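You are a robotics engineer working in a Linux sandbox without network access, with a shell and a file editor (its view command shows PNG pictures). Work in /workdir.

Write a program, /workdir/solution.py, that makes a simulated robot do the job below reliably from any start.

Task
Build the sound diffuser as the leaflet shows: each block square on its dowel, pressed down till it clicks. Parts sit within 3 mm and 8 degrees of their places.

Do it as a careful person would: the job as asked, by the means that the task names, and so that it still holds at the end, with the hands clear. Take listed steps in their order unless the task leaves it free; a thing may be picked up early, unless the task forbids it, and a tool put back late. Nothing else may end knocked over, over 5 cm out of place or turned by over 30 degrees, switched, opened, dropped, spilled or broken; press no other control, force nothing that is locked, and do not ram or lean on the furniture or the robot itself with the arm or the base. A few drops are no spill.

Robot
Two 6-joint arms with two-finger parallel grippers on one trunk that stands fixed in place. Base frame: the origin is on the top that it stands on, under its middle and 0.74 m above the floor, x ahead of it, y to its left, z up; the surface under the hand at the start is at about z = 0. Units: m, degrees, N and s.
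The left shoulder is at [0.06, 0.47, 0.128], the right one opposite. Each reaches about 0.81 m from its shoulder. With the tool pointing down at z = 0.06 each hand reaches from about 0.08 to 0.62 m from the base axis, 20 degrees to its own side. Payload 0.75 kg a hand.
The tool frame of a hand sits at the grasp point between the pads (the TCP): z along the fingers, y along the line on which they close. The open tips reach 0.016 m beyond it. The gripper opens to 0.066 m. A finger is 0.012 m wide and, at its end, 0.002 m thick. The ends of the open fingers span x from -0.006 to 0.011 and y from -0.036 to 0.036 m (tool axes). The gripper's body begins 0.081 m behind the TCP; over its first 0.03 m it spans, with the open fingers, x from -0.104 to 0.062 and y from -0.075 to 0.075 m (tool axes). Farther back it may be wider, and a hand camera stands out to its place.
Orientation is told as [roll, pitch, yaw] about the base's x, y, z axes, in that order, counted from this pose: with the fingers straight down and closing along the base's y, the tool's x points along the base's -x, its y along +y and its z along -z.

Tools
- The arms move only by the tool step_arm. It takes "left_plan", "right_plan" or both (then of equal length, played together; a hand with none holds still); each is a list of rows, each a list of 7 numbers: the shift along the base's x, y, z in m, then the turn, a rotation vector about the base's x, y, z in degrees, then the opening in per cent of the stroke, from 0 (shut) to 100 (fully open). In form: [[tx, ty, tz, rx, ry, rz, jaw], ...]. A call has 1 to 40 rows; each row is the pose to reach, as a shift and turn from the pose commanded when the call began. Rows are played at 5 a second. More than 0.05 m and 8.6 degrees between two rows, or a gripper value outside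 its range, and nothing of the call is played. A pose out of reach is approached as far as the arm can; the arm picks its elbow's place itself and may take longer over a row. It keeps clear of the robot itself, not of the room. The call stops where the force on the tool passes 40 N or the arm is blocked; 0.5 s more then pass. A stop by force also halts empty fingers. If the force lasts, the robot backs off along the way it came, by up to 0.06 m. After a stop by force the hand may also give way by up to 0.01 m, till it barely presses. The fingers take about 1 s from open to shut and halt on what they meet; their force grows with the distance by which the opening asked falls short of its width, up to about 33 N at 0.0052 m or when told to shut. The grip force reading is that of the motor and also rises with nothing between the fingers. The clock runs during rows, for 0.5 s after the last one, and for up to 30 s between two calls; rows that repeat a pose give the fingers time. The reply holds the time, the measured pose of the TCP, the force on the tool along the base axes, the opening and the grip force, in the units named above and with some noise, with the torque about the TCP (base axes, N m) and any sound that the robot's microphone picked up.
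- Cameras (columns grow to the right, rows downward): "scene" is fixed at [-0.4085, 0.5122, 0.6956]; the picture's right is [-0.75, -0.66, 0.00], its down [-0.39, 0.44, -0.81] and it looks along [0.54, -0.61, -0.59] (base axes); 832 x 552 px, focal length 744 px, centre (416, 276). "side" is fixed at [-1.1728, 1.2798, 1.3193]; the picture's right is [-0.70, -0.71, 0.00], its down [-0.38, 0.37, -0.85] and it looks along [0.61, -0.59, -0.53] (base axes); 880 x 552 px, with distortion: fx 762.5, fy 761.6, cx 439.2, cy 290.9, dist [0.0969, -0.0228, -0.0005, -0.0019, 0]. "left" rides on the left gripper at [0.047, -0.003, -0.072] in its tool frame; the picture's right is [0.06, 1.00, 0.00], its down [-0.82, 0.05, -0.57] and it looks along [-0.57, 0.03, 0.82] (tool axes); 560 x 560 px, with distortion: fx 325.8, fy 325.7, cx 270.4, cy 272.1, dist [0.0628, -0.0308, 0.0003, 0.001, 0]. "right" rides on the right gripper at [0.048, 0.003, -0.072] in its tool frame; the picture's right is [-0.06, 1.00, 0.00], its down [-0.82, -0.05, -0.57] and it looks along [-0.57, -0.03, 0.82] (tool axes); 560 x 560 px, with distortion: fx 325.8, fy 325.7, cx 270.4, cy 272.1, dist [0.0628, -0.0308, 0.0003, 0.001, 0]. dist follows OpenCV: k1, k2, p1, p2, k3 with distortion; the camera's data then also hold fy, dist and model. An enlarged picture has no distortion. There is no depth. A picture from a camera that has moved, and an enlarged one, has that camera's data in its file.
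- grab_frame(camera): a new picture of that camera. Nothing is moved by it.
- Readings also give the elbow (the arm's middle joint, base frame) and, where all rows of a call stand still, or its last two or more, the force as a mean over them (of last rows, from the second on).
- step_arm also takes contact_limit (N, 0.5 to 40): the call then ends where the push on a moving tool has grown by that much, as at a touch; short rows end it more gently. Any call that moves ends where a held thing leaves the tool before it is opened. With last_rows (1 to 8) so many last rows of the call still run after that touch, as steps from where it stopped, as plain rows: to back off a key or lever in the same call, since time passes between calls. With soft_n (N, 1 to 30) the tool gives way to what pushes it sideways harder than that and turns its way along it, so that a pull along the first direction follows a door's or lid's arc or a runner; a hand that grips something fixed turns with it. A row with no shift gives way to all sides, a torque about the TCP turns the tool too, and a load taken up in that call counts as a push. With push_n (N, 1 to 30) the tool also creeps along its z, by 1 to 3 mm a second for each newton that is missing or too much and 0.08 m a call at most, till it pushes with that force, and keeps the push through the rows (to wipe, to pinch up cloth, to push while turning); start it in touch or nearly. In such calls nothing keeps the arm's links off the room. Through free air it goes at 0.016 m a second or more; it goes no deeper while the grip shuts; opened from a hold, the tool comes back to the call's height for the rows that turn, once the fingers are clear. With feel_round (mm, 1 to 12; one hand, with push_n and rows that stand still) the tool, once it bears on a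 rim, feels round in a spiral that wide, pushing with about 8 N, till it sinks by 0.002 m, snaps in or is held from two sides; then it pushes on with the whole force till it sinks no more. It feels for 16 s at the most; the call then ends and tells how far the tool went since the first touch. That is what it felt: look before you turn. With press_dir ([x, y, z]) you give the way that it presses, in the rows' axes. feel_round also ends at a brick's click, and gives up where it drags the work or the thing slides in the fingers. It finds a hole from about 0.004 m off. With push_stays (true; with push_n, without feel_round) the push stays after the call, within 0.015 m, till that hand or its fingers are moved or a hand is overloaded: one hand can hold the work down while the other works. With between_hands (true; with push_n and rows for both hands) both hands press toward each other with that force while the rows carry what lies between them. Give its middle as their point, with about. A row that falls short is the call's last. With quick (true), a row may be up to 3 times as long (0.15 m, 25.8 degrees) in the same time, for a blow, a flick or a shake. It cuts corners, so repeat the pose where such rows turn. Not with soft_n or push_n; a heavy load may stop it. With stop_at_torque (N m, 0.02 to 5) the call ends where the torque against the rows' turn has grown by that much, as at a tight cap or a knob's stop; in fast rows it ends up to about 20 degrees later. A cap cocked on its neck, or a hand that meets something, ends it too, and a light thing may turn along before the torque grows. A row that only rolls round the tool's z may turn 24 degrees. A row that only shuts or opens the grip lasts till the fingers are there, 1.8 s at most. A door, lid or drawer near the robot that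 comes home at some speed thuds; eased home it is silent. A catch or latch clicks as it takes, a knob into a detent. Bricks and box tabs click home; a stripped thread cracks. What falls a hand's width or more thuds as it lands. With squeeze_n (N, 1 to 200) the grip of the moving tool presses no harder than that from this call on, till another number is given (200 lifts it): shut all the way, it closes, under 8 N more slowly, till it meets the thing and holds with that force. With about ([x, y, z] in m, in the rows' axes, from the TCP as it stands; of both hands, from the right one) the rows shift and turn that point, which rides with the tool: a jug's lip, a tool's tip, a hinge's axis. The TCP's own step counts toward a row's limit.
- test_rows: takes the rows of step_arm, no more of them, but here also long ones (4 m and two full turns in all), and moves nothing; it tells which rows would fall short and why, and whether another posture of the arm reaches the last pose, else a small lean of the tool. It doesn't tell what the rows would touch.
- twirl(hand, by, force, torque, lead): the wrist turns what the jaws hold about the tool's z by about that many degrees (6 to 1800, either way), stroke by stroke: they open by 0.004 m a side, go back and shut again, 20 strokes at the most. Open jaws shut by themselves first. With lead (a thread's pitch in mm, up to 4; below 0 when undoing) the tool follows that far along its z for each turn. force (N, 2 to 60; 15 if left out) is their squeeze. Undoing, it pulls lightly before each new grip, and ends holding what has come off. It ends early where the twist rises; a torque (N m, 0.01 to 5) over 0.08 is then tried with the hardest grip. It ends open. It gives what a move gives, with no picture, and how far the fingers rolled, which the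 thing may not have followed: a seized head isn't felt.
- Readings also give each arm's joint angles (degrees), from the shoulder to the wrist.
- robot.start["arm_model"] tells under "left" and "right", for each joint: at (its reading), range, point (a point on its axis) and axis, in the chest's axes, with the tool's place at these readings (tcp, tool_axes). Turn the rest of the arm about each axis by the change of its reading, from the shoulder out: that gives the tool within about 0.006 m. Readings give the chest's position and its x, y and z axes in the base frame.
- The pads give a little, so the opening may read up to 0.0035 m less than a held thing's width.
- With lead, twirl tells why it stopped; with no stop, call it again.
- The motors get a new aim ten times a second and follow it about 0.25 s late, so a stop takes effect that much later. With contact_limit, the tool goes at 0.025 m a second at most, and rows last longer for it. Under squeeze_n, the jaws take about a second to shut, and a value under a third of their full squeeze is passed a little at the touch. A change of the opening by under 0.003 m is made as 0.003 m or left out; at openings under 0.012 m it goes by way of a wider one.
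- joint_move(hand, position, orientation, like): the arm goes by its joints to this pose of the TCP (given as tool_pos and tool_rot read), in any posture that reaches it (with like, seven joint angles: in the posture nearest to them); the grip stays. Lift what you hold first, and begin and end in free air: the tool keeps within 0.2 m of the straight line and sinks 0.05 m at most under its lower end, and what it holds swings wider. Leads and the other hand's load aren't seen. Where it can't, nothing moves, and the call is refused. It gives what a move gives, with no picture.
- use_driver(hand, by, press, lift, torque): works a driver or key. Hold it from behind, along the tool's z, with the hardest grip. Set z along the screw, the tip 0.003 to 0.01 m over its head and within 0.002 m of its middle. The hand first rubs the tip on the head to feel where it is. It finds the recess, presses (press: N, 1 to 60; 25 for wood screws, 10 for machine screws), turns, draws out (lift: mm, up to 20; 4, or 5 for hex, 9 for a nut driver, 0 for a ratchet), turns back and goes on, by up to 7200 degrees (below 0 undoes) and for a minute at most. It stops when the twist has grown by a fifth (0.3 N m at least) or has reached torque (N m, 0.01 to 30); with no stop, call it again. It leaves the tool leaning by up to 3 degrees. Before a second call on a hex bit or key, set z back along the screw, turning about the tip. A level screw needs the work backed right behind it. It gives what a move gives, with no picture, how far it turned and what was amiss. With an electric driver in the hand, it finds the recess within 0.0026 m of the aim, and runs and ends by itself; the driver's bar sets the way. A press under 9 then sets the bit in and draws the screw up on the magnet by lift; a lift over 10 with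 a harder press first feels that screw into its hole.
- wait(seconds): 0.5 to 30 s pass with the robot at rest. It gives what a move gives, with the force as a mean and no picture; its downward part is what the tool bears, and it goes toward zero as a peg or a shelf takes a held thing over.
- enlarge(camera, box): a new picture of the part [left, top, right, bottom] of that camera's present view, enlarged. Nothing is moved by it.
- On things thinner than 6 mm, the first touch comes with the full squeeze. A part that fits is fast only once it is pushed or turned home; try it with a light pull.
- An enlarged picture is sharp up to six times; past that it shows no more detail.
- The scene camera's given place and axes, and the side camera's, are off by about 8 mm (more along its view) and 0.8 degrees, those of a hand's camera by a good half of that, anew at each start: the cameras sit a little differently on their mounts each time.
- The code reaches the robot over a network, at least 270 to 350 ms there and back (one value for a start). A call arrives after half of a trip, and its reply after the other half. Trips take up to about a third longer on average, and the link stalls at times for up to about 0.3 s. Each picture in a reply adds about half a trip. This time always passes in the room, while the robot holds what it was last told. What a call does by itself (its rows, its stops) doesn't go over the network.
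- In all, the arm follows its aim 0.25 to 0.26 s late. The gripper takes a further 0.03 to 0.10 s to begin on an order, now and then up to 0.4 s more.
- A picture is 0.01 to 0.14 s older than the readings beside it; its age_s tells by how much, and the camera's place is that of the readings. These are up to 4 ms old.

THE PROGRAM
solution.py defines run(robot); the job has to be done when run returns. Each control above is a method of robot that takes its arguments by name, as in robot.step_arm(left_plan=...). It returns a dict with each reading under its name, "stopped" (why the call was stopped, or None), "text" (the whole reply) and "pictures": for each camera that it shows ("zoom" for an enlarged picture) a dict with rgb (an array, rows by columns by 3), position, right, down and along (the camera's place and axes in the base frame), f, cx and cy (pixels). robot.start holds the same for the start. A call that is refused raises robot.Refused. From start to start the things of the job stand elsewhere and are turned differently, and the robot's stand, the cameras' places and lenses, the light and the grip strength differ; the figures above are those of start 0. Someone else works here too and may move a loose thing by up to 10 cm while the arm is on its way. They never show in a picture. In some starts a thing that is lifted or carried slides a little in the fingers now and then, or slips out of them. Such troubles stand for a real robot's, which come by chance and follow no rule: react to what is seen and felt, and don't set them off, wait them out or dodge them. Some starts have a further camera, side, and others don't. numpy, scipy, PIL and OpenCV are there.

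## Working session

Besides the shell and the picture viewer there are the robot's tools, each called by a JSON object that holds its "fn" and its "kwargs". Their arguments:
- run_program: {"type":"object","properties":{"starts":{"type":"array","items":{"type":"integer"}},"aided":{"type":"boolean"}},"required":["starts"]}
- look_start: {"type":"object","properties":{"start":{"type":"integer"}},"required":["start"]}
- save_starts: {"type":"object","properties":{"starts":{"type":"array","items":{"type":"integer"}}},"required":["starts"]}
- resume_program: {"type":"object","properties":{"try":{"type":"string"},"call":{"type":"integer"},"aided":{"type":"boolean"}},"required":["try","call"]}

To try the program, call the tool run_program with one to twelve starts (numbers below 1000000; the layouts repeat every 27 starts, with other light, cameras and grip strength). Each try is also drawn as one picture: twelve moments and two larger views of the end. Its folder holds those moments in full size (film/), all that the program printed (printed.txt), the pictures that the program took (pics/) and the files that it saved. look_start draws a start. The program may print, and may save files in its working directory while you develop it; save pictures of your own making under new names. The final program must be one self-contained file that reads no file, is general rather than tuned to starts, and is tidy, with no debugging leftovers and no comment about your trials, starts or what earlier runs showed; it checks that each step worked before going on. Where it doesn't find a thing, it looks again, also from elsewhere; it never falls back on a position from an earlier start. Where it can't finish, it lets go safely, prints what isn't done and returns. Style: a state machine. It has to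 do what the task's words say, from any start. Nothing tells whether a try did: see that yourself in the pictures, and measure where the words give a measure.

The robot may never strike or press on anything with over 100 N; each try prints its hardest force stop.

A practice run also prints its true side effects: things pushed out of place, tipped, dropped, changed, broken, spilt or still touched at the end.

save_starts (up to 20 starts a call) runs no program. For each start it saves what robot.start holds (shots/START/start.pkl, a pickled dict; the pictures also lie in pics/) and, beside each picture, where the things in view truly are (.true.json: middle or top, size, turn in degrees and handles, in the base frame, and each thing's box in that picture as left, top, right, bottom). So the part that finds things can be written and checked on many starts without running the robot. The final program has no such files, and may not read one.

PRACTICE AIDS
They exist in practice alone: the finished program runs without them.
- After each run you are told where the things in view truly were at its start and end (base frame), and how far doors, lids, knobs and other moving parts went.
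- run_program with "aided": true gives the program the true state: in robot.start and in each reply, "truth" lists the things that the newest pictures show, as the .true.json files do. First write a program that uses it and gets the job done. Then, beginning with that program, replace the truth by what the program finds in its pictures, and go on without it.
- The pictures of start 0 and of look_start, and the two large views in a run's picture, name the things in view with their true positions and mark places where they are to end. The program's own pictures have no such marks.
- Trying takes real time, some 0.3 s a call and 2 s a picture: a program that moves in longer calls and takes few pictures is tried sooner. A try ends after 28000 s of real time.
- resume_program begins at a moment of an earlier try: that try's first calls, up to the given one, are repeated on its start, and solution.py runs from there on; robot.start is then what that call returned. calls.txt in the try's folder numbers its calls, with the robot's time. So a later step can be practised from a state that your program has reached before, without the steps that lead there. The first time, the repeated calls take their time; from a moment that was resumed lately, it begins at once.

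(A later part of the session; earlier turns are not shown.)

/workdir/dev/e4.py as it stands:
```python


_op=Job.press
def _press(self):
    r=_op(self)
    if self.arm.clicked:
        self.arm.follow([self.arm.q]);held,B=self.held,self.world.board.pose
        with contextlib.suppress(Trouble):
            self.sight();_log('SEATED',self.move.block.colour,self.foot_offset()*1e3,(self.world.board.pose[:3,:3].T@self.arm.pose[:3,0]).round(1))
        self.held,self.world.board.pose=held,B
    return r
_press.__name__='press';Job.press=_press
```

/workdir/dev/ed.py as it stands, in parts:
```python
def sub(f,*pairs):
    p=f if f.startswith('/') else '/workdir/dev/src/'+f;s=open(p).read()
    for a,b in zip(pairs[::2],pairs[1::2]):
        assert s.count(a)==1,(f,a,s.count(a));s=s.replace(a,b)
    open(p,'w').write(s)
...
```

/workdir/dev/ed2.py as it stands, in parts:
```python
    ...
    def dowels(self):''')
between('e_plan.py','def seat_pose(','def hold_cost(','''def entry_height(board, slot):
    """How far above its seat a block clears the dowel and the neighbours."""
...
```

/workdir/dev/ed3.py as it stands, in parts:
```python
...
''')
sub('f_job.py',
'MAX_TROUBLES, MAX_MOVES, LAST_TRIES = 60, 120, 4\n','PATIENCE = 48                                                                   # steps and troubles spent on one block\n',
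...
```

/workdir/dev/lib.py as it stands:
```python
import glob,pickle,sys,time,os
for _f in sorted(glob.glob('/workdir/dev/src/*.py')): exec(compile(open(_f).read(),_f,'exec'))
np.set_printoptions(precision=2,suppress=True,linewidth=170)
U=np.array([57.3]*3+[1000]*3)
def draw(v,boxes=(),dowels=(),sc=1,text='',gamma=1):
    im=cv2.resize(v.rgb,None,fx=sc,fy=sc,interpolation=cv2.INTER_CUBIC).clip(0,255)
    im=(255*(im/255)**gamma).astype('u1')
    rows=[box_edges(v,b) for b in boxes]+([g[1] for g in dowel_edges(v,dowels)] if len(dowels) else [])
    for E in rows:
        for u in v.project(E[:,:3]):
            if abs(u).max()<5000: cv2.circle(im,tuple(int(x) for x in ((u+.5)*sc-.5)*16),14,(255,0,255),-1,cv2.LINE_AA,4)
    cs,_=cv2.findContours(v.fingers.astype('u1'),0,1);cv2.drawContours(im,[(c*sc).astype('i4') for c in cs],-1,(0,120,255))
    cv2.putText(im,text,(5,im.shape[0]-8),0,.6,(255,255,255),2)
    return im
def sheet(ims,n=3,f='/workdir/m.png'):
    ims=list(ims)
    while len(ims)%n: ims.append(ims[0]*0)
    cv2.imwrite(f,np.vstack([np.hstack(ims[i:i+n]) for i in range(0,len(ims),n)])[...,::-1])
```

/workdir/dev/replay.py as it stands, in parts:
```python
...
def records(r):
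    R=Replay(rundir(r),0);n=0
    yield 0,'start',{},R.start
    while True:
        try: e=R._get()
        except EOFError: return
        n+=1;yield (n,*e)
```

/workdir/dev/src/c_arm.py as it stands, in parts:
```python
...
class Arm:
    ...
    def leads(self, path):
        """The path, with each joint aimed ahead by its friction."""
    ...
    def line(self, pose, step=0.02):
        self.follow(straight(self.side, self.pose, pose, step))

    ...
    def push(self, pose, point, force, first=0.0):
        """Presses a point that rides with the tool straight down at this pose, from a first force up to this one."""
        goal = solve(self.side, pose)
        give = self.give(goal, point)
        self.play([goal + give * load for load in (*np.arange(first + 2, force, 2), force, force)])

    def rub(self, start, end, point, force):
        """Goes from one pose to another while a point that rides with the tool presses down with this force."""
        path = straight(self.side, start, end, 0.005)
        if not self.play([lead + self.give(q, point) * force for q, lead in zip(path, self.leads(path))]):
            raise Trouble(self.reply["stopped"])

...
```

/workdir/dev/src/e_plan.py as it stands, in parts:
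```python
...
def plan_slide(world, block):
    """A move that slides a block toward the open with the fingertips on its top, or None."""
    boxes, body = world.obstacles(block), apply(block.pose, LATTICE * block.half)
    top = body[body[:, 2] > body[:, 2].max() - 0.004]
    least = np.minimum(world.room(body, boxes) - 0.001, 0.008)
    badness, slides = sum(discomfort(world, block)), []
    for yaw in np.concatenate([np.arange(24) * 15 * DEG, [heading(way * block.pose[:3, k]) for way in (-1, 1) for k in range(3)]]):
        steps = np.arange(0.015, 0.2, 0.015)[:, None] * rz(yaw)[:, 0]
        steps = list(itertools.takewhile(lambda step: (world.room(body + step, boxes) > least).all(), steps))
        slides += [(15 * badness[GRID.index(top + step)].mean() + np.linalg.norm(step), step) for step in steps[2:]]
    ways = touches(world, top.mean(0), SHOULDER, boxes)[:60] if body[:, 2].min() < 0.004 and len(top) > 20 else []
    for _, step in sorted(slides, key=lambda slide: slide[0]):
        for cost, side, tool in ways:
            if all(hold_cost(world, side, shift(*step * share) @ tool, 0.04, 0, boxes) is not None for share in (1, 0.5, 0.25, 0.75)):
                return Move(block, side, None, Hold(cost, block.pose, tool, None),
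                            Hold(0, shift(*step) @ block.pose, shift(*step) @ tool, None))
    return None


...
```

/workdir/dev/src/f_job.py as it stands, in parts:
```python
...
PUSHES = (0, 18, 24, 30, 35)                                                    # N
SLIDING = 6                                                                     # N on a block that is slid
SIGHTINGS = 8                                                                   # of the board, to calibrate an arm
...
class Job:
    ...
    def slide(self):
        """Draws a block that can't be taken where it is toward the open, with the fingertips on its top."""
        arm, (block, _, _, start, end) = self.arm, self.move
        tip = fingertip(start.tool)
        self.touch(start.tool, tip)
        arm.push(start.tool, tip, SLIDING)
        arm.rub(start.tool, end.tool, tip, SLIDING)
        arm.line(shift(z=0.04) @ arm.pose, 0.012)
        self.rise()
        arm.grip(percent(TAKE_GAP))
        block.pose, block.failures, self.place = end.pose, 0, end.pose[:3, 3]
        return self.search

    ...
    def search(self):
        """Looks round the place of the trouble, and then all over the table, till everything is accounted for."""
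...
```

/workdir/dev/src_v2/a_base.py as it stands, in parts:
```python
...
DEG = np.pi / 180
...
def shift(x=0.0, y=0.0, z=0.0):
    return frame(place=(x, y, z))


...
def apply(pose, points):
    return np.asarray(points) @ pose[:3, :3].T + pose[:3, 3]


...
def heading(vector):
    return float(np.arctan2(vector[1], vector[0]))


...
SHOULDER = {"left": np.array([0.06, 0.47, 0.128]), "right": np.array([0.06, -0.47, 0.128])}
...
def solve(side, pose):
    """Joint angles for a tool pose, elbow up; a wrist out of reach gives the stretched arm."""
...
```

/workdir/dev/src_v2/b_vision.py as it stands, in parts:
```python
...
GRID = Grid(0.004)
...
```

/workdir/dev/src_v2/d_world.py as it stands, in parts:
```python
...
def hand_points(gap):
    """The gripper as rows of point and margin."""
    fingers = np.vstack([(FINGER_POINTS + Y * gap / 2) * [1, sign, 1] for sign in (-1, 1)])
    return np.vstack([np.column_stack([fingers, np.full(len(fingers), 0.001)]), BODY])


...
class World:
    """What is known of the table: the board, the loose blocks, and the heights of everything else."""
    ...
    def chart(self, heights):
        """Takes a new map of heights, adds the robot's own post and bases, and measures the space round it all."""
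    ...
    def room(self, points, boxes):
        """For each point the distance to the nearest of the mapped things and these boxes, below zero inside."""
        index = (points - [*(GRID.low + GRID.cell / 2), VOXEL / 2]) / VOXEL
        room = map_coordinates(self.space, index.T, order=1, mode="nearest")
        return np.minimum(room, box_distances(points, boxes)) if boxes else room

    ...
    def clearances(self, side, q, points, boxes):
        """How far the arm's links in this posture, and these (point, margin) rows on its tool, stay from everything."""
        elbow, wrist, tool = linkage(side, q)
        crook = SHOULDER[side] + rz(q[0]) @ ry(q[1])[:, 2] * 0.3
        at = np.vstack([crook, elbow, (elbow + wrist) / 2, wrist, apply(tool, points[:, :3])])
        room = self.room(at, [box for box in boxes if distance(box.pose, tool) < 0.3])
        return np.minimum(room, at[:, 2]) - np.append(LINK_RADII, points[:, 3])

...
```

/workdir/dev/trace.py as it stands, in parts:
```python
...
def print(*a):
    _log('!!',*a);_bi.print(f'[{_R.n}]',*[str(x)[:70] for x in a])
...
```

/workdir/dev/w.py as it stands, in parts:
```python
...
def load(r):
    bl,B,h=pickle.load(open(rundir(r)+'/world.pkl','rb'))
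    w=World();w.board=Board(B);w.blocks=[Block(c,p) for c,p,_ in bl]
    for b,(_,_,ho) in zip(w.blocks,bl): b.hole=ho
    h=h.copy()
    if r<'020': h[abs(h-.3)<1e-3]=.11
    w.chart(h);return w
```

```bash
cd /workdir/dev; for s in 0 2 9 11; do echo == $s; grep -e SLIDE -e RESULT -e '!!' -e SEARCHED -e push -e '<' -e 'no slide' -e settle ../runs/021_start$s/trace.txt | cut -c1-220; done; cat > t22.py <<'E'
from lib import *
import re,collections
out=pickle.load(open('../runs/021_start6/probe.pkl','rb'))
c=collections.Counter(re.sub(r'(#, )+','',re.sub(r'[\d.]+','#',t))[:100] for _,t,_ in out)
for t,n in c.most_common(12): print(n,repr(t))
E
python3 t22.py
```

```text
== 0
[71 164] SLIDE 6 teal [486  -3  18] z[-0.06 -1.   -0.  ] yaw-93 h0.7 left [ 0.2 -0.4 -0.9] to [485.8 176.6  18.2]
[78 182]    settle 2 0.91
[80 186]    push 6 [-1.4, 0.9, 2.9] [-1.8  0.4 -1.1]
[95 220] SEARCHED missing [] new [] gone []
[95 220] RESULT ['teal [350 268  18] z[-0.8 -0.6 -0. ] yaw-143 h1.2', 'teal [485 166  20] z[-0.05 -1.   -0.  ] yaw-93 h0.7']
[95 220] SLIDE 4 cream [121 102  15] z[0. 0. 1.] yaw29 h2.1 left [ 0.   0.2 -1. ] to [105.  159.7  15.1]
[101 233]    settle 1 0.24
[103 237]    push 4 [0.1, 0.2, 0.6] [-0.   0.4 -0.4]
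[118 268] SEARCHED missing [] new ['cream [158 178  15] z[ 0. -0.  1.] yaw34 h4.0'] gone ['cream [105 160  15] z[0. 0. 1.] yaw29 h5.1']
[118 268] RESULT ['cream [158 178  15] z[ 0. -0.  1.] yaw34 h4.0']
[118 268] SLIDE 6 yellow [120  25  19] z[-0.4   0.92 -0.  ] yaw114 h2.5 right [-0.  -0.2 -1. ] to [120.2  70.2  18.6]
[126 289]    settle 1 1.21
[128 293]    push 6 [0.2, -0.1, 3.1] [-0.5 -0.8 -1.2]
[143 323] SEARCHED missing [] new [] gone []
[143 323] RESULT ['yellow [121  69  20] z[-0.4   0.91  0.  ] yaw114 h2.0']
[143 323] SLIDE 8 brown [ 196 -259   19] z[-0.88 -0.47  0.01] yaw-152 h0.9 right [-0.1 -0.1 -1. ] to [ 164.4 -227.7   18.6]
[149 335]    settle 1 0.32
[151 340]    push 8 [-0.5, 0.5, 5.5] [-1.  -0.7 -1.4]
[166 367] SEARCHED missing [] new [] gone []
[166 367] RESULT ['brown [ 169 -230   19] z[-0.92 -0.39  0.01] yaw-157 h0.9']
== 2
[68 168] SLIDE 6 red [ 110 -342   18] z[-0.91  0.41 -0.  ] yaw156 h0.0 right [-0.3 -0.6 -0.8] to [ 196.7 -318.5   18. ]
[75 189]    settle 1 0.29
[77 193]    push 6 [-0.1, 0.1, 1.0] [ 1.   1.  -0.7]
[92 225] SEARCHED missing [] new [] gone []
[92 225] RESULT ['red [ 189 -318   19] z[-0.91  0.43  0.  ] yaw155 h0.0']
[92 225] SLIDE 4 cream [ 190 -154   16] z[-0. -0.  1.] yaw88 h4.4 right [-0.1 -0.1 -1. ] to [ 222.  -186.3   15.8]
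[98 237]    settle 1 1.46
[100 241]    push 4 [-0.1, 0.1, 3.0] [ 0.4  0.3 -0.5]
[115 268] SEARCHED missing [] new [] gone []
[115 268] RESULT ['cream [ 219 -185   16] z[-0.  0.  1.] yaw88 h5.2']
[115 268] SLIDE 6 yellow [  95 -136   19] z[ 0.78 -0.62 -0.  ] yaw-38 h1.0 right [-0.  -0.2 -1. ] to [  72.7 -175.1   19.2]
[121 280]    settle 1 1.27
[123 285]    push 6 [-0.3, -0.3, 3.5] [ 0.1 -0.4  0.1]
[138 314] SEARCHED missing [] new [] gone []
[138 314] RESULT ['yellow [  73 -174   19] z[ 0.78 -0.63 -0.  ] yaw-39 h1.0']
[138 314] SLIDE 8 brown [533 296  21] z[ 0.2   0.98 -0.  ] yaw78 h1.2 left [ 0.1 -0.1 -1. ] to [544.3 339.8  20.5]
[146 334]    settle 1 1.1
[148 338]    push 8 [1.7, -0.5, 9.0] [ 0.1 -0.   0.1]
[164 373] SEARCHED missing [] new [] gone []
[164 373] RESULT ['brown [540 333  20] z[ 0.19  0.98 -0.  ] yaw79 h1.2']
== 9
[68 160] SLIDE 6 cream [ 168 -388   15] z[0. 0. 1.] yaw73 h0.0 right [-0.3 -0.6 -0.8] to [  92.7 -258.5   15.2]
[75 182]    settle 1 1.03
[77 186]    push 6 [0.4, 0.6, -0.2] [ 0.9  0.7 -1.3]
[92 220] SEARCHED missing [] new ['cream [ 168 -390   15] z[0. 0. 1.] yaw72 h1.6'] gone ['cream [  93 -258   15] z[0. 0. 1.] yaw73 h3.1']
[92 220] RESULT ['cream [ 168 -390   15] z[0. 0. 1.] yaw72 h1.6']
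[92 220] SLIDE 4 cream [162 -47  15] z[ 0. -0.  1.] yaw31 h6.4 left [ 0.   0.2 -1. ] to [117.  -46.7  14.9]
[99 239]    settle 1 0.79
[101 243]    push 4 [-1.3, 3.6, -0.4] [-0.8  0.   1.4]
[116 272] SEARCHED missing [] new ['cream [131 -47  15] z[0. 0. 1.] yaw32 h4.0'] gone ['cream [117 -47  15] z[ 0. -0.  1.] yaw31 h5.3']
[116 272] RESULT ['cream [131 -47  15] z[0. 0. 1.] yaw32 h4.0']
[116 272] SLIDE 6 yellow [154  58  18] z[-0.55  0.83  0.  ] yaw123 h3.5 right [-0.  -0.2 -1. ] to [110.2  69.4  18.1]
[123 291]    settle 1 0.6
[125 295]    push 6 [-1.2, -7.2, -0.8] [-0.2 -2.4 -4.3]
[140 325] SEARCHED missing [] new [] gone []
[140 325] RESULT ['yellow [121  69  19] z[-0.55  0.84  0.01] yaw123 h2.0']
[140 325] SLIDE 8 brown [109 179  18] z[ 0.9  -0.43 -0.  ] yaw-25 h1.6 left [ 0.   0.2 -1. ] to [153.7 178.5  17.5]
[147 342]    settle 1 0.87
[149 346]    push 8 [-0.4, 0.5, 5.4] [-0.4 -1.  -0.7]
[164 374] SEARCHED missing [] new [] gone []
[164 374] RESULT ['brown [149 175  19] z[ 0.9  -0.43 -0.  ] yaw-25 h1.6']
== 11
[68 170] SLIDE 6 cream [116 357  16] z[ 0. -0.  1.] yaw72 h0.9 left [-0.6  0.4 -0.7] to [ 83.4 257.1  15.8]
[74 187]    settle 1 0.41
[76 191]    push 6 [-0.4, 0.0, 0.1] [ 0.9 -0.4 -1.7]
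[91 223] SEARCHED missing [] new ['cream [117 357  17] z[-0. -0.  1.] yaw72 h2.2'] gone ['cream [ 83 257  16] z[ 0. -0.  1.] yaw72 h3.9']
[91 223] RESULT ['cream [117 357  17] z[-0. -0.  1.] yaw72 h2.2']
[91 223] SLIDE 4 cream [ 184 -243   14] z[0. 0. 1.] yaw46 h1.1 right [-0.1 -0.1 -1. ] to [ 140.8 -254.8   14.3]
[99 242]    settle 1 0.65
[101 246]    push 4 [0.1, -0.4, 2.4] [-0.4  0.7  0. ]
[116 276] SEARCHED missing [] new [] gone []
[116 276] RESULT ['cream [ 143 -255   14] z[0. 0. 1.] yaw47 h4.3']
[116 276] SLIDE 6 yellow [135 -60  18] z[-0.41 -0.91  0.  ] yaw-114 h1.0 left [-0.  -0.2 -1. ] to [166.6 -91.4  17.9]
[124 297]    settle 1 0.43
[126 301]    push 6 [-0.3, -0.9, 1.5] [ 0.1  0.3 -0.7]
[141 331] SEARCHED missing [] new [] gone []
[141 331] RESULT ['yellow [160 -91  18] z[-0.41 -0.91  0.  ] yaw-114 h1.0']
[141 331] SLIDE 8 brown [209 272  17] z[-0.92  0.39  0.  ] yaw157 h0.0 left [-0.1  0.1 -1. ] to [252.3 260.1  16.8]
[147 341]    settle 1 0.78
[149 346]    push 8 [0.1, 0.3, 0.9] [-0.4  0.7 -1.7]
[164 373] SEARCHED missing [] new [] gone []
[164 373] RESULT ['brown [249 258  18] z[-0.92  0.39 -0.  ] yaw157 h0.0']
297 "left hand would fall short: row # (row #: the arm would meet the robot's body; short by # m and # de"
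33 'every row is in reach'
```

```bash
cd /workdir/dev; cat > t23.py <<'E'
from lib import *
from replay import records
for r,side,a,b in (('021_start9','right',75,79),('021_start11','left',74,78),('021_start2','right',75,79)):
    print(r)
    for n,name,kw,rep in records(r):
        if a<=n<=b:
            rows=np.array(kw[side+'_plan']);print(n,len(rows),(rows[-1,:3]*1e3).round(1),(np.array(rep[side+'_tool_pos'])*1e3).round(1),rep[side+'_wrist_force'],rep[side+'_joint angles'],[l for l in rep['text'].split('\n') if 'short' in l])
        if n>b: break
E
python3 t23.py; cat > t22.py <<'E'
from lib import *
import re
out=pickle.load(open('../runs/021_start6/probe.pkl','rb'));S=SHOULDER['left'];D=[]
for poses,t,gap in out:
    m=re.search(r'row (\d+)',t)
    k=int(m.group(1))-1 if m else len(poses)
    D.append((poses[k-1] if k>0 else None,poses[k] if k<len(poses) else None,gap,k))
if __name__=='__main__':
  rows=[]
  for ok,bad,gap,k in D:
    if bad is None or k<3: continue
    rad=np.append(ok[:2,3]-S[:2],0);r=np.linalg.norm(rad);rad/=r;tan=np.cross(Z,rad)
    rows.append((round(r*1e3),round(ok[2,3]*1e3),round(gap*1e3),round(heading(rad)/DEG),np.round([ok[:3,2]@rad,ok[:3,2]@tan],2),np.round([ok[:3,0]@rad,ok[:3,1]@rad],2),round(solve('left',ok)[2]/DEG)))
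  rows.sort(key=lambda r:r[0])
  for r in rows[:45]: print(*r)
  print(len(rows),sum(k<3 for *_,k in D))
E
python3 t22.py
```

```text
021_start9
75 3 [  0.1   0.  -12. ] [ 166.6 -378.1   62.4] [-0.8, 0.3, 0.0] [46.8, -1.0, 0.0, 136.1, -4.4, 84.3, -9.4] []
76 9 [  0.1  -0.  -18. ] [ 166.6 -377.5   44.2] [2.1, 1.2, -0.7] [47.1, 2.2, 0.0, 137.1, -4.4, 80.2, -8.4] []
77 4 [ 0.4  1.  -2.3] [ 167.3 -376.6   42.8] [0.4, 0.6, -0.2] [47.1, 2.2, 0.0, 137.1, -4.3, 79.6, -8.5] []
78 31 [-78.9 131.5   2.3] [  90.7 -247.3   43.6] [0.6, -2.2, 0.7] [72.3, 13.3, 0.0, 120.8, 11.1, 84.3, 8.3] []
79 6 [ 1.7 -2.1 41.7] [  90.4 -248.    85.2] [-0.4, -1.3, -0.6] [72.4, 7.9, 0.0, 118.4, 11.1, 91.8, 9.6] []
021_start11
74 3 [ -0.  -0. -12.] [123.7 355.2  65.6] [-0.7, 1.2, 0.2] [47.0, 1.2, 0.0, 136.6, 9.2, 87.5, 36.4] []
75 9 [ -0.   -0.  -17.9] [123.2 354.8  47.2] [-1.4, -0.2, -1.0] [47.1, 4.4, 0.0, 137.6, 9.3, 83.3, 35.6] []
76 4 [ 1.2 -0.6 -2.5] [124.3 354.5  46. ] [-0.4, 0.0, 0.1] [47.1, 4.4, 0.0, 137.6, 9.1, 82.8, 35.6] []
77 21 [-36.3 -99.8  -1.2] [ 89.3 257.3  42.9] [0.2, 2.5, 1.3] [63.5, 13.1, 0.0, 124.8, 20.2, 83.7, 46.9] []
78 6 [ 0.5  2.2 40.4] [ 89.6 257.2  82.5] [-0.4, 0.6, -0.4] [63.5, 7.5, 0.0, 122.7, 19.9, 90.9, 49.6] []
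021_start2
75 3 [  0.1   0.1 -12. ] [ 103.3 -331.8   72.3] [0.3, -0.5, -0.2] [63.3, -1.9, 0.0, 134.8, 6.7, 86.7, -2.0] []
76 9 [  0.1   0.1 -17.9] [ 103.3 -331.8   54.9] [-1.2, -1.7, -0.4] [63.2, 1.0, 0.0, 136.0, 6.9, 82.7, -2.3] []
77 4 [ 0.6  0.8 -2.4] [ 104.3 -330.7   53.7] [-0.1, 0.1, 1.0] [63.2, 1.0, 0.0, 136.0, 6.8, 82.2, -2.3] []
78 18 [91.  20.3 -2.6] [ 188.5 -311.    51.7] [-5.7, -3.4, 10.8] [51.6, 10.7, 0.0, 122.7, -0.5, 86.3, -10.6] []
79 6 [-6.  -0.9 43.4] [ 188.5 -311.4   90.4] [1.5, 0.6, -0.4] [51.6, 5.8, 0.0, 120.3, -0.6, 93.8, -11.1] []
90 120 66 -41 [-0.32  0.19] [-0.76  0.57] 145
90 120 66 -39 [-0.24  0.27] [ 0.62 -0.75] 146
90 120 50 1 [ 0.22 -0.2 ] [-0.7   0.68] 154
90 120 50 -31 [-0.29 -0.75] [0.27 0.92] 145
90 120 50 5 [-0.03  0.09] [-0.37  0.93] 150
90 120 50 -51 [ 0.   -0.01] [-0.16  0.99] 150
90 120 50 -44 [0.04 0.19] [0.22 0.97] 151
90 120 50 -10 [ 0.08 -0.44] [ 0.81 -0.59] 152
90 120 0 -83 [0.21 0.68] [-0.21 -0.96] 154
94 120 50 -30 [-0.13 -0.51] [0.2  0.97] 148
94 120 50 -29 [-0.05 -0.54] [0.09 0.99] 149
94 120 50 -22 [ 0.12 -0.54] [-0.18  0.98] 152
94 120 50 7 [ 0.06 -0.47] [-0.12  0.99] 151
94 120 50 5 [0.16 0.18] [-0.27  0.95] 153
94 120 50 1 [-0.32  0.61] [-0.13  0.94] 144
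94 120 50 -57 [ 0.17 -0.07] [-0.3   0.94] 153
94 120 50 -15 [-0.14 -0.76] [-0.11 -0.98] 147
94 120 0 -94 [0.31 0.08] [-0.47 -0.83] 156
98 120 66 -50 [-0.06 -0.12] [-0.45 -0.89] 148
98 120 66 -40 [0.06 0.11] [-0.48 -0.87] 151
98 120 66 -34 [0.07 0.15] [-0.44 -0.89] 151
98 120 66 -82 [0.01 0.03] [-0.32 -0.95] 150
98 120 66 -48 [0.02 0.11] [-0.17 -0.98] 150
98 120 50 -9 [ 0.03 -0.78] [-0.03  1.  ] 150
98 120 0 -99 [0.47 0.04] [-0.8   0.37] 159
98 120 0 -75 [0.32 0.2 ] [-0.78 -0.53] 156
102 120 66 -11 [-0.22  0.59] [ 0.08 -0.97] 145
102 120 0 -82 [0.29 0.26] [-0.11 -0.95] 155
106 120 66 -27 [ 0.3  -0.19] [-0.6  -0.74] 155
106 120 50 2 [0.22 0.26] [-0.21  0.95] 153
106 120 50 -51 [0.37 0.18] [0.82 0.44] 157
106 120 0 -61 [0.29 0.33] [0.59 0.76] 155
110 120 66 -12 [ 0.49 -0.08] [-0.84  0.23] 159
110 20 0 -68 [-0.38  0.11] [ 0.88 -0.29] 152
110 35 0 -72 [-0.5  -0.02] [ 0.84 -0.19] 148
114 120 66 -1 [-0.   0.8] [ 0.12 -0.99] 147
114 120 66 -73 [ 0.31 -0.42] [ 0.66 -0.69] 155
114 20 0 2 [-0.59  0.18] [-0.8   0.12] 145
114 80 0 -73 [-0.14  0.02] [-0.97  0.17] 151
114 35 0 -78 [-0.37  0.5 ] [-0.1   0.92] 148
114 35 0 -74 [-0.31  0.49] [-0.05 -0.95] 150
118 120 50 -45 [0.41 0.22] [0.78 0.47] 157
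118 80 0 -2 [-0.15  0.08] [ 0.88 -0.44] 151
118 35 0 4 [-0.44  0.49] [ 0.5  -0.75] 146
118 80 0 -74 [-0.02  0.01] [-0.88  0.48] 154
293 4
```

```bash
cd /workdir/dev; cat > t24.py <<'E'
from t22 import *
im=np.full((900,1400,3),255,'u1')
for r in range(0,220,20): cv2.line(im,(r*6,0),(r*6,900),(220,)*3);cv2.putText(im,str(r),(r*6,895),0,.5,(0,0,0))
for z in range(0,300,20): cv2.line(im,(0,899-z*3),(1400,899-z*3),(220,)*3);cv2.putText(im,str(z),(0,899-z*3),0,.5,(0,0,0))
for ok,bad,gap,k in D:
    if k<3: continue
    H=hand_points(round(gap,3));P=apply(ok,H[:,:3]);r=np.hypot(*(P[:,:2]-S[:2]).T)
    for h,rr,z in zip(H,r,P[:,2]):
        col=(255,0,0) if h[3]==.001 else (0,160,0) if h[0]<-.05 else (0,0,255) if h[0]>.04 else (200,0,200) if h[2]<-.11 else (0,0,0)
        cv2.circle(im,(int(rr*6000),int(899-z*3000)),1,col,-1)
sheet([im],1)
E
python3 t24.py
```

```text
(no output)
```

View /workdir/m.png

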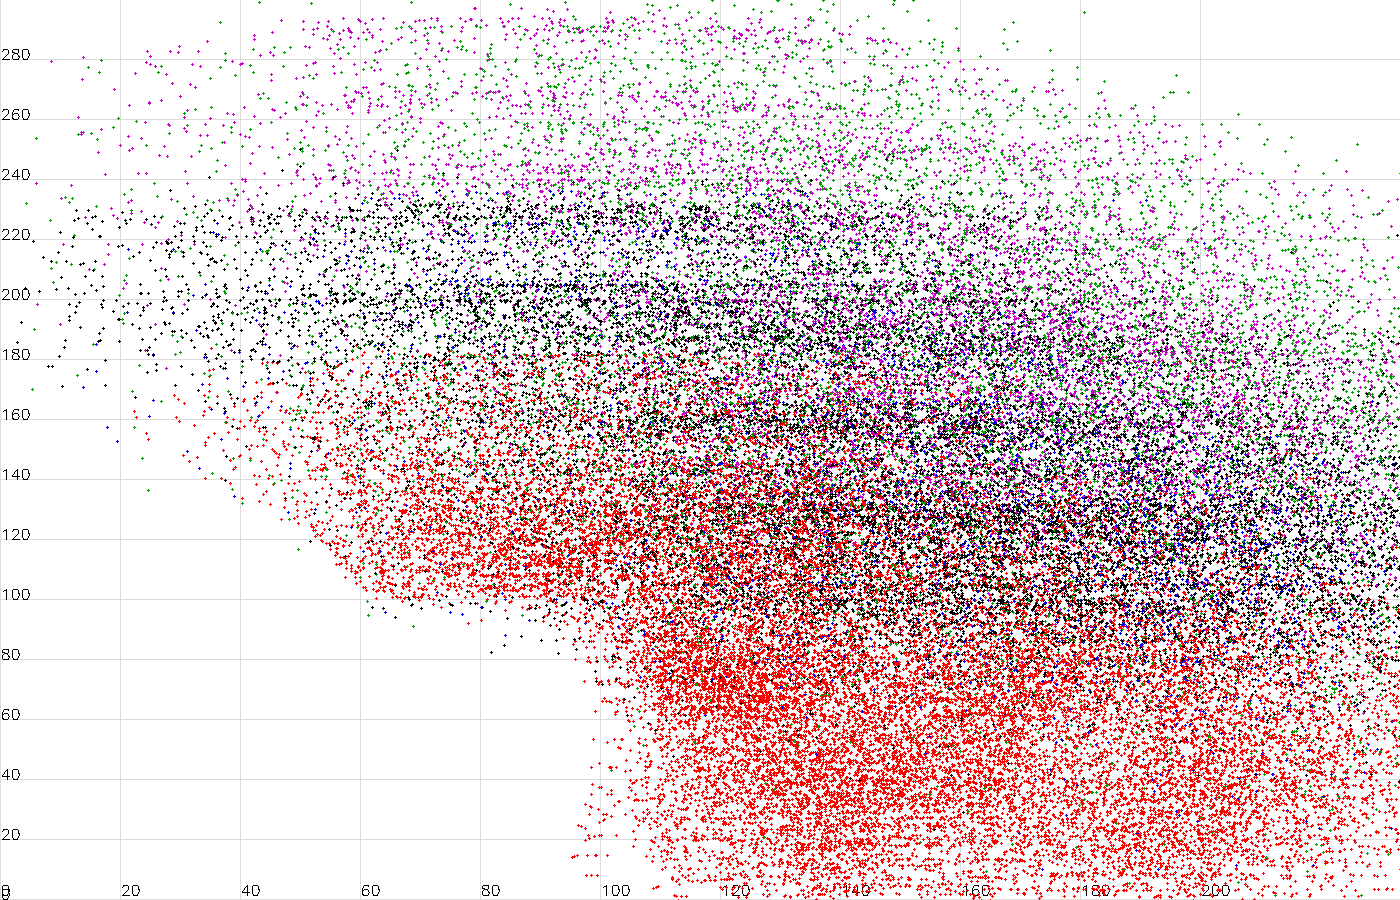

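```bash
cd /workdir/dev; cat > t25.py <<'E'
from t22 import *
w=World();w.chart(np.zeros(GRID.shape));rows=[]
for ok,bad,gap,k in D:
    if bad is None or k<3: continue
    H=hand_points(round(gap,3));c=w.clearances('left',solve('left',bad),H,[]);P=apply(bad,H[:,:3]);c=w.room(P,[])-H[:,3]
    rad=np.append(ok[:2,3]-S[:2],0);r=np.linalg.norm(rad);rad/=r;tan=np.cross(Z,rad)
    rows.append((round(c.min()*1e3),round(r*1e3),round(ok[2,3]*1e3),round(gap*1e3),round(heading(rad)/DEG),np.round([ok[:3,2]@rad,ok[:3,2]@tan],2),np.round([ok[:3,0]@rad,ok[:3,1]@rad],2),(H[c.argmin(),:3]*1e3).round()))
rows.sort(key=lambda r:-r[0])
print(np.percentile([r[0] for r in rows],[5,25,50,75,90,95,100]))
for r in rows[:25]: print(*r)
E
python3 t25.py
```

```text
[-57.4 -47.  -29.  -18.  -10.   -6.6   1. ]
1 150 80 50 -43 [-0.35 -0.34] [0.1  0.93] [-23. -47. -36.]
0 150 20 50 -50 [-0.35 -0.73] [0.25 0.9 ] [ -6. -28.  16.]
0 150 80 50 -26 [-0.51  0.33] [-0.38  0.77] [ 16. -35.  -4.]
-1 138 50 66 -54 [-0.47 -0.06] [-0.85 -0.23] [11. 36. 16.]
-1 150 50 50 -36 [-0.47  0.05] [-0.49  0.73] [ 11. -28.  16.]
-3 162 50 66 -50 [-0.22 -0.77] [-0.11 -0.97] [ 32.  58. -45.]
-3 138 80 66 -60 [-0.51 -0.16] [-0.81 -0.3 ] [11. 36. 16.]
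-3 162 35 66 -29 [-0.23  0.7 ] [-0.21  0.95] [ 32. -58. -45.]
-3 146 80 50 -35 [-0.49 -0.5 ] [0.54 0.69] [ -6. -28.  16.]
-5 166 50 66 -25 [-0.15  0.57] [-0.51  0.85] [ 31. -76. -79.]
-5 166 20 66 -13 [-0.19  0.41] [ 0.54 -0.82] [-31.  76. -79.]
-6 150 20 66 -33 [-0.4 -0.4] [-0.58 -0.71] [14. 40.  3.]
-6 190 20 50 -54 [ 0.05 -0.72] [-0.04  1.  ] [-31. -76. -79.]
-6 138 20 50 -55 [-0.48 -0.35] [0.65 0.59] [ -6. -28.  16.]
-6 130 35 0 -38 [-0.56 -0.21] [-0.83 -0.02] [11.  3. 16.]
-7 150 20 66 -24 [-0.31  0.27] [-0.68  0.66] [ 32. -58. -45.]
-7 142 80 50 -61 [-0.44 -0.64] [0.36 0.82] [ -8. -30.  10.]
-7 206 20 50 -11 [0.21 0.57] [0.28 0.94] [-31. -76. -79.]
-8 146 20 66 -66 [-0.39 -0.38] [-0.6 -0.7] [14. 40.  3.]
-8 146 50 50 -13 [-0.34 -0.27] [0.25 0.91] [-26. -50. -45.]
-8 150 35 50 -9 [-0.31  0.69] [-0.03  0.95] [ 31. -76. -79.]
-8 150 80 50 -36 [-0.23  0.08] [-0.22  0.95] [ 28. -47. -36.]
-9 146 80 66 -59 [-0.41  0.41] [-0.5   0.76] [ 13. -38.  10.]
-9 142 80 66 -36 [-0.32  0.02] [-0.79  0.53] [ 28. -55. -36.]
-9 146 80 66 -21 [-0.26  0.25] [ 0.67 -0.69] [-26.  58. -45.]
```

```bash
cd /workdir/dev; python3 - <<'E'
from ed import *
sub('f_job.py','''        arm.push(start.tool, tip, SLIDING)
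        arm.rub(start.tool, end.tool, tip, SLIDING)
''','''        arm.rub(start.tool, shift(z=-0.004) @ start.tool, tip, SLIDING)
        lower = shift(z=((arm.pose - start.tool) @ tip)[2, 3] - 0.003)
        arm.rub(lower @ start.tool, lower @ end.tool, tip, SLIDING)
        self.world.mishaps[arm.side].append(start.tool)
''','SLIDING = 6 ','SLIDING = 5 ')
sub('e_plan.py','''    least = np.minimum(world.room(body, boxes) - 0.001, 0.008)
''','''    if len(top) < 25 or top[0, 2] > 0.055:
        return None
    least = np.minimum(world.room(body, boxes) - 0.001, 0.008)
''','[:60] if body[:, 2].min() < 0.004 and len(top) > 20 else []','[:60]',
'"""A move that slides a block toward the open with the fingertips on its top, or None."""','"""A move that slides a low, level block toward the open with the fingertips on its top, or None."""')
E
./build.sh trace.py e4.py; (while true; do free -m | awk '/Mem/{print $3}'; sleep 20; done > /tmp/mem.txt 2>&1 &)
```

```text
1869 ../solution.py
```

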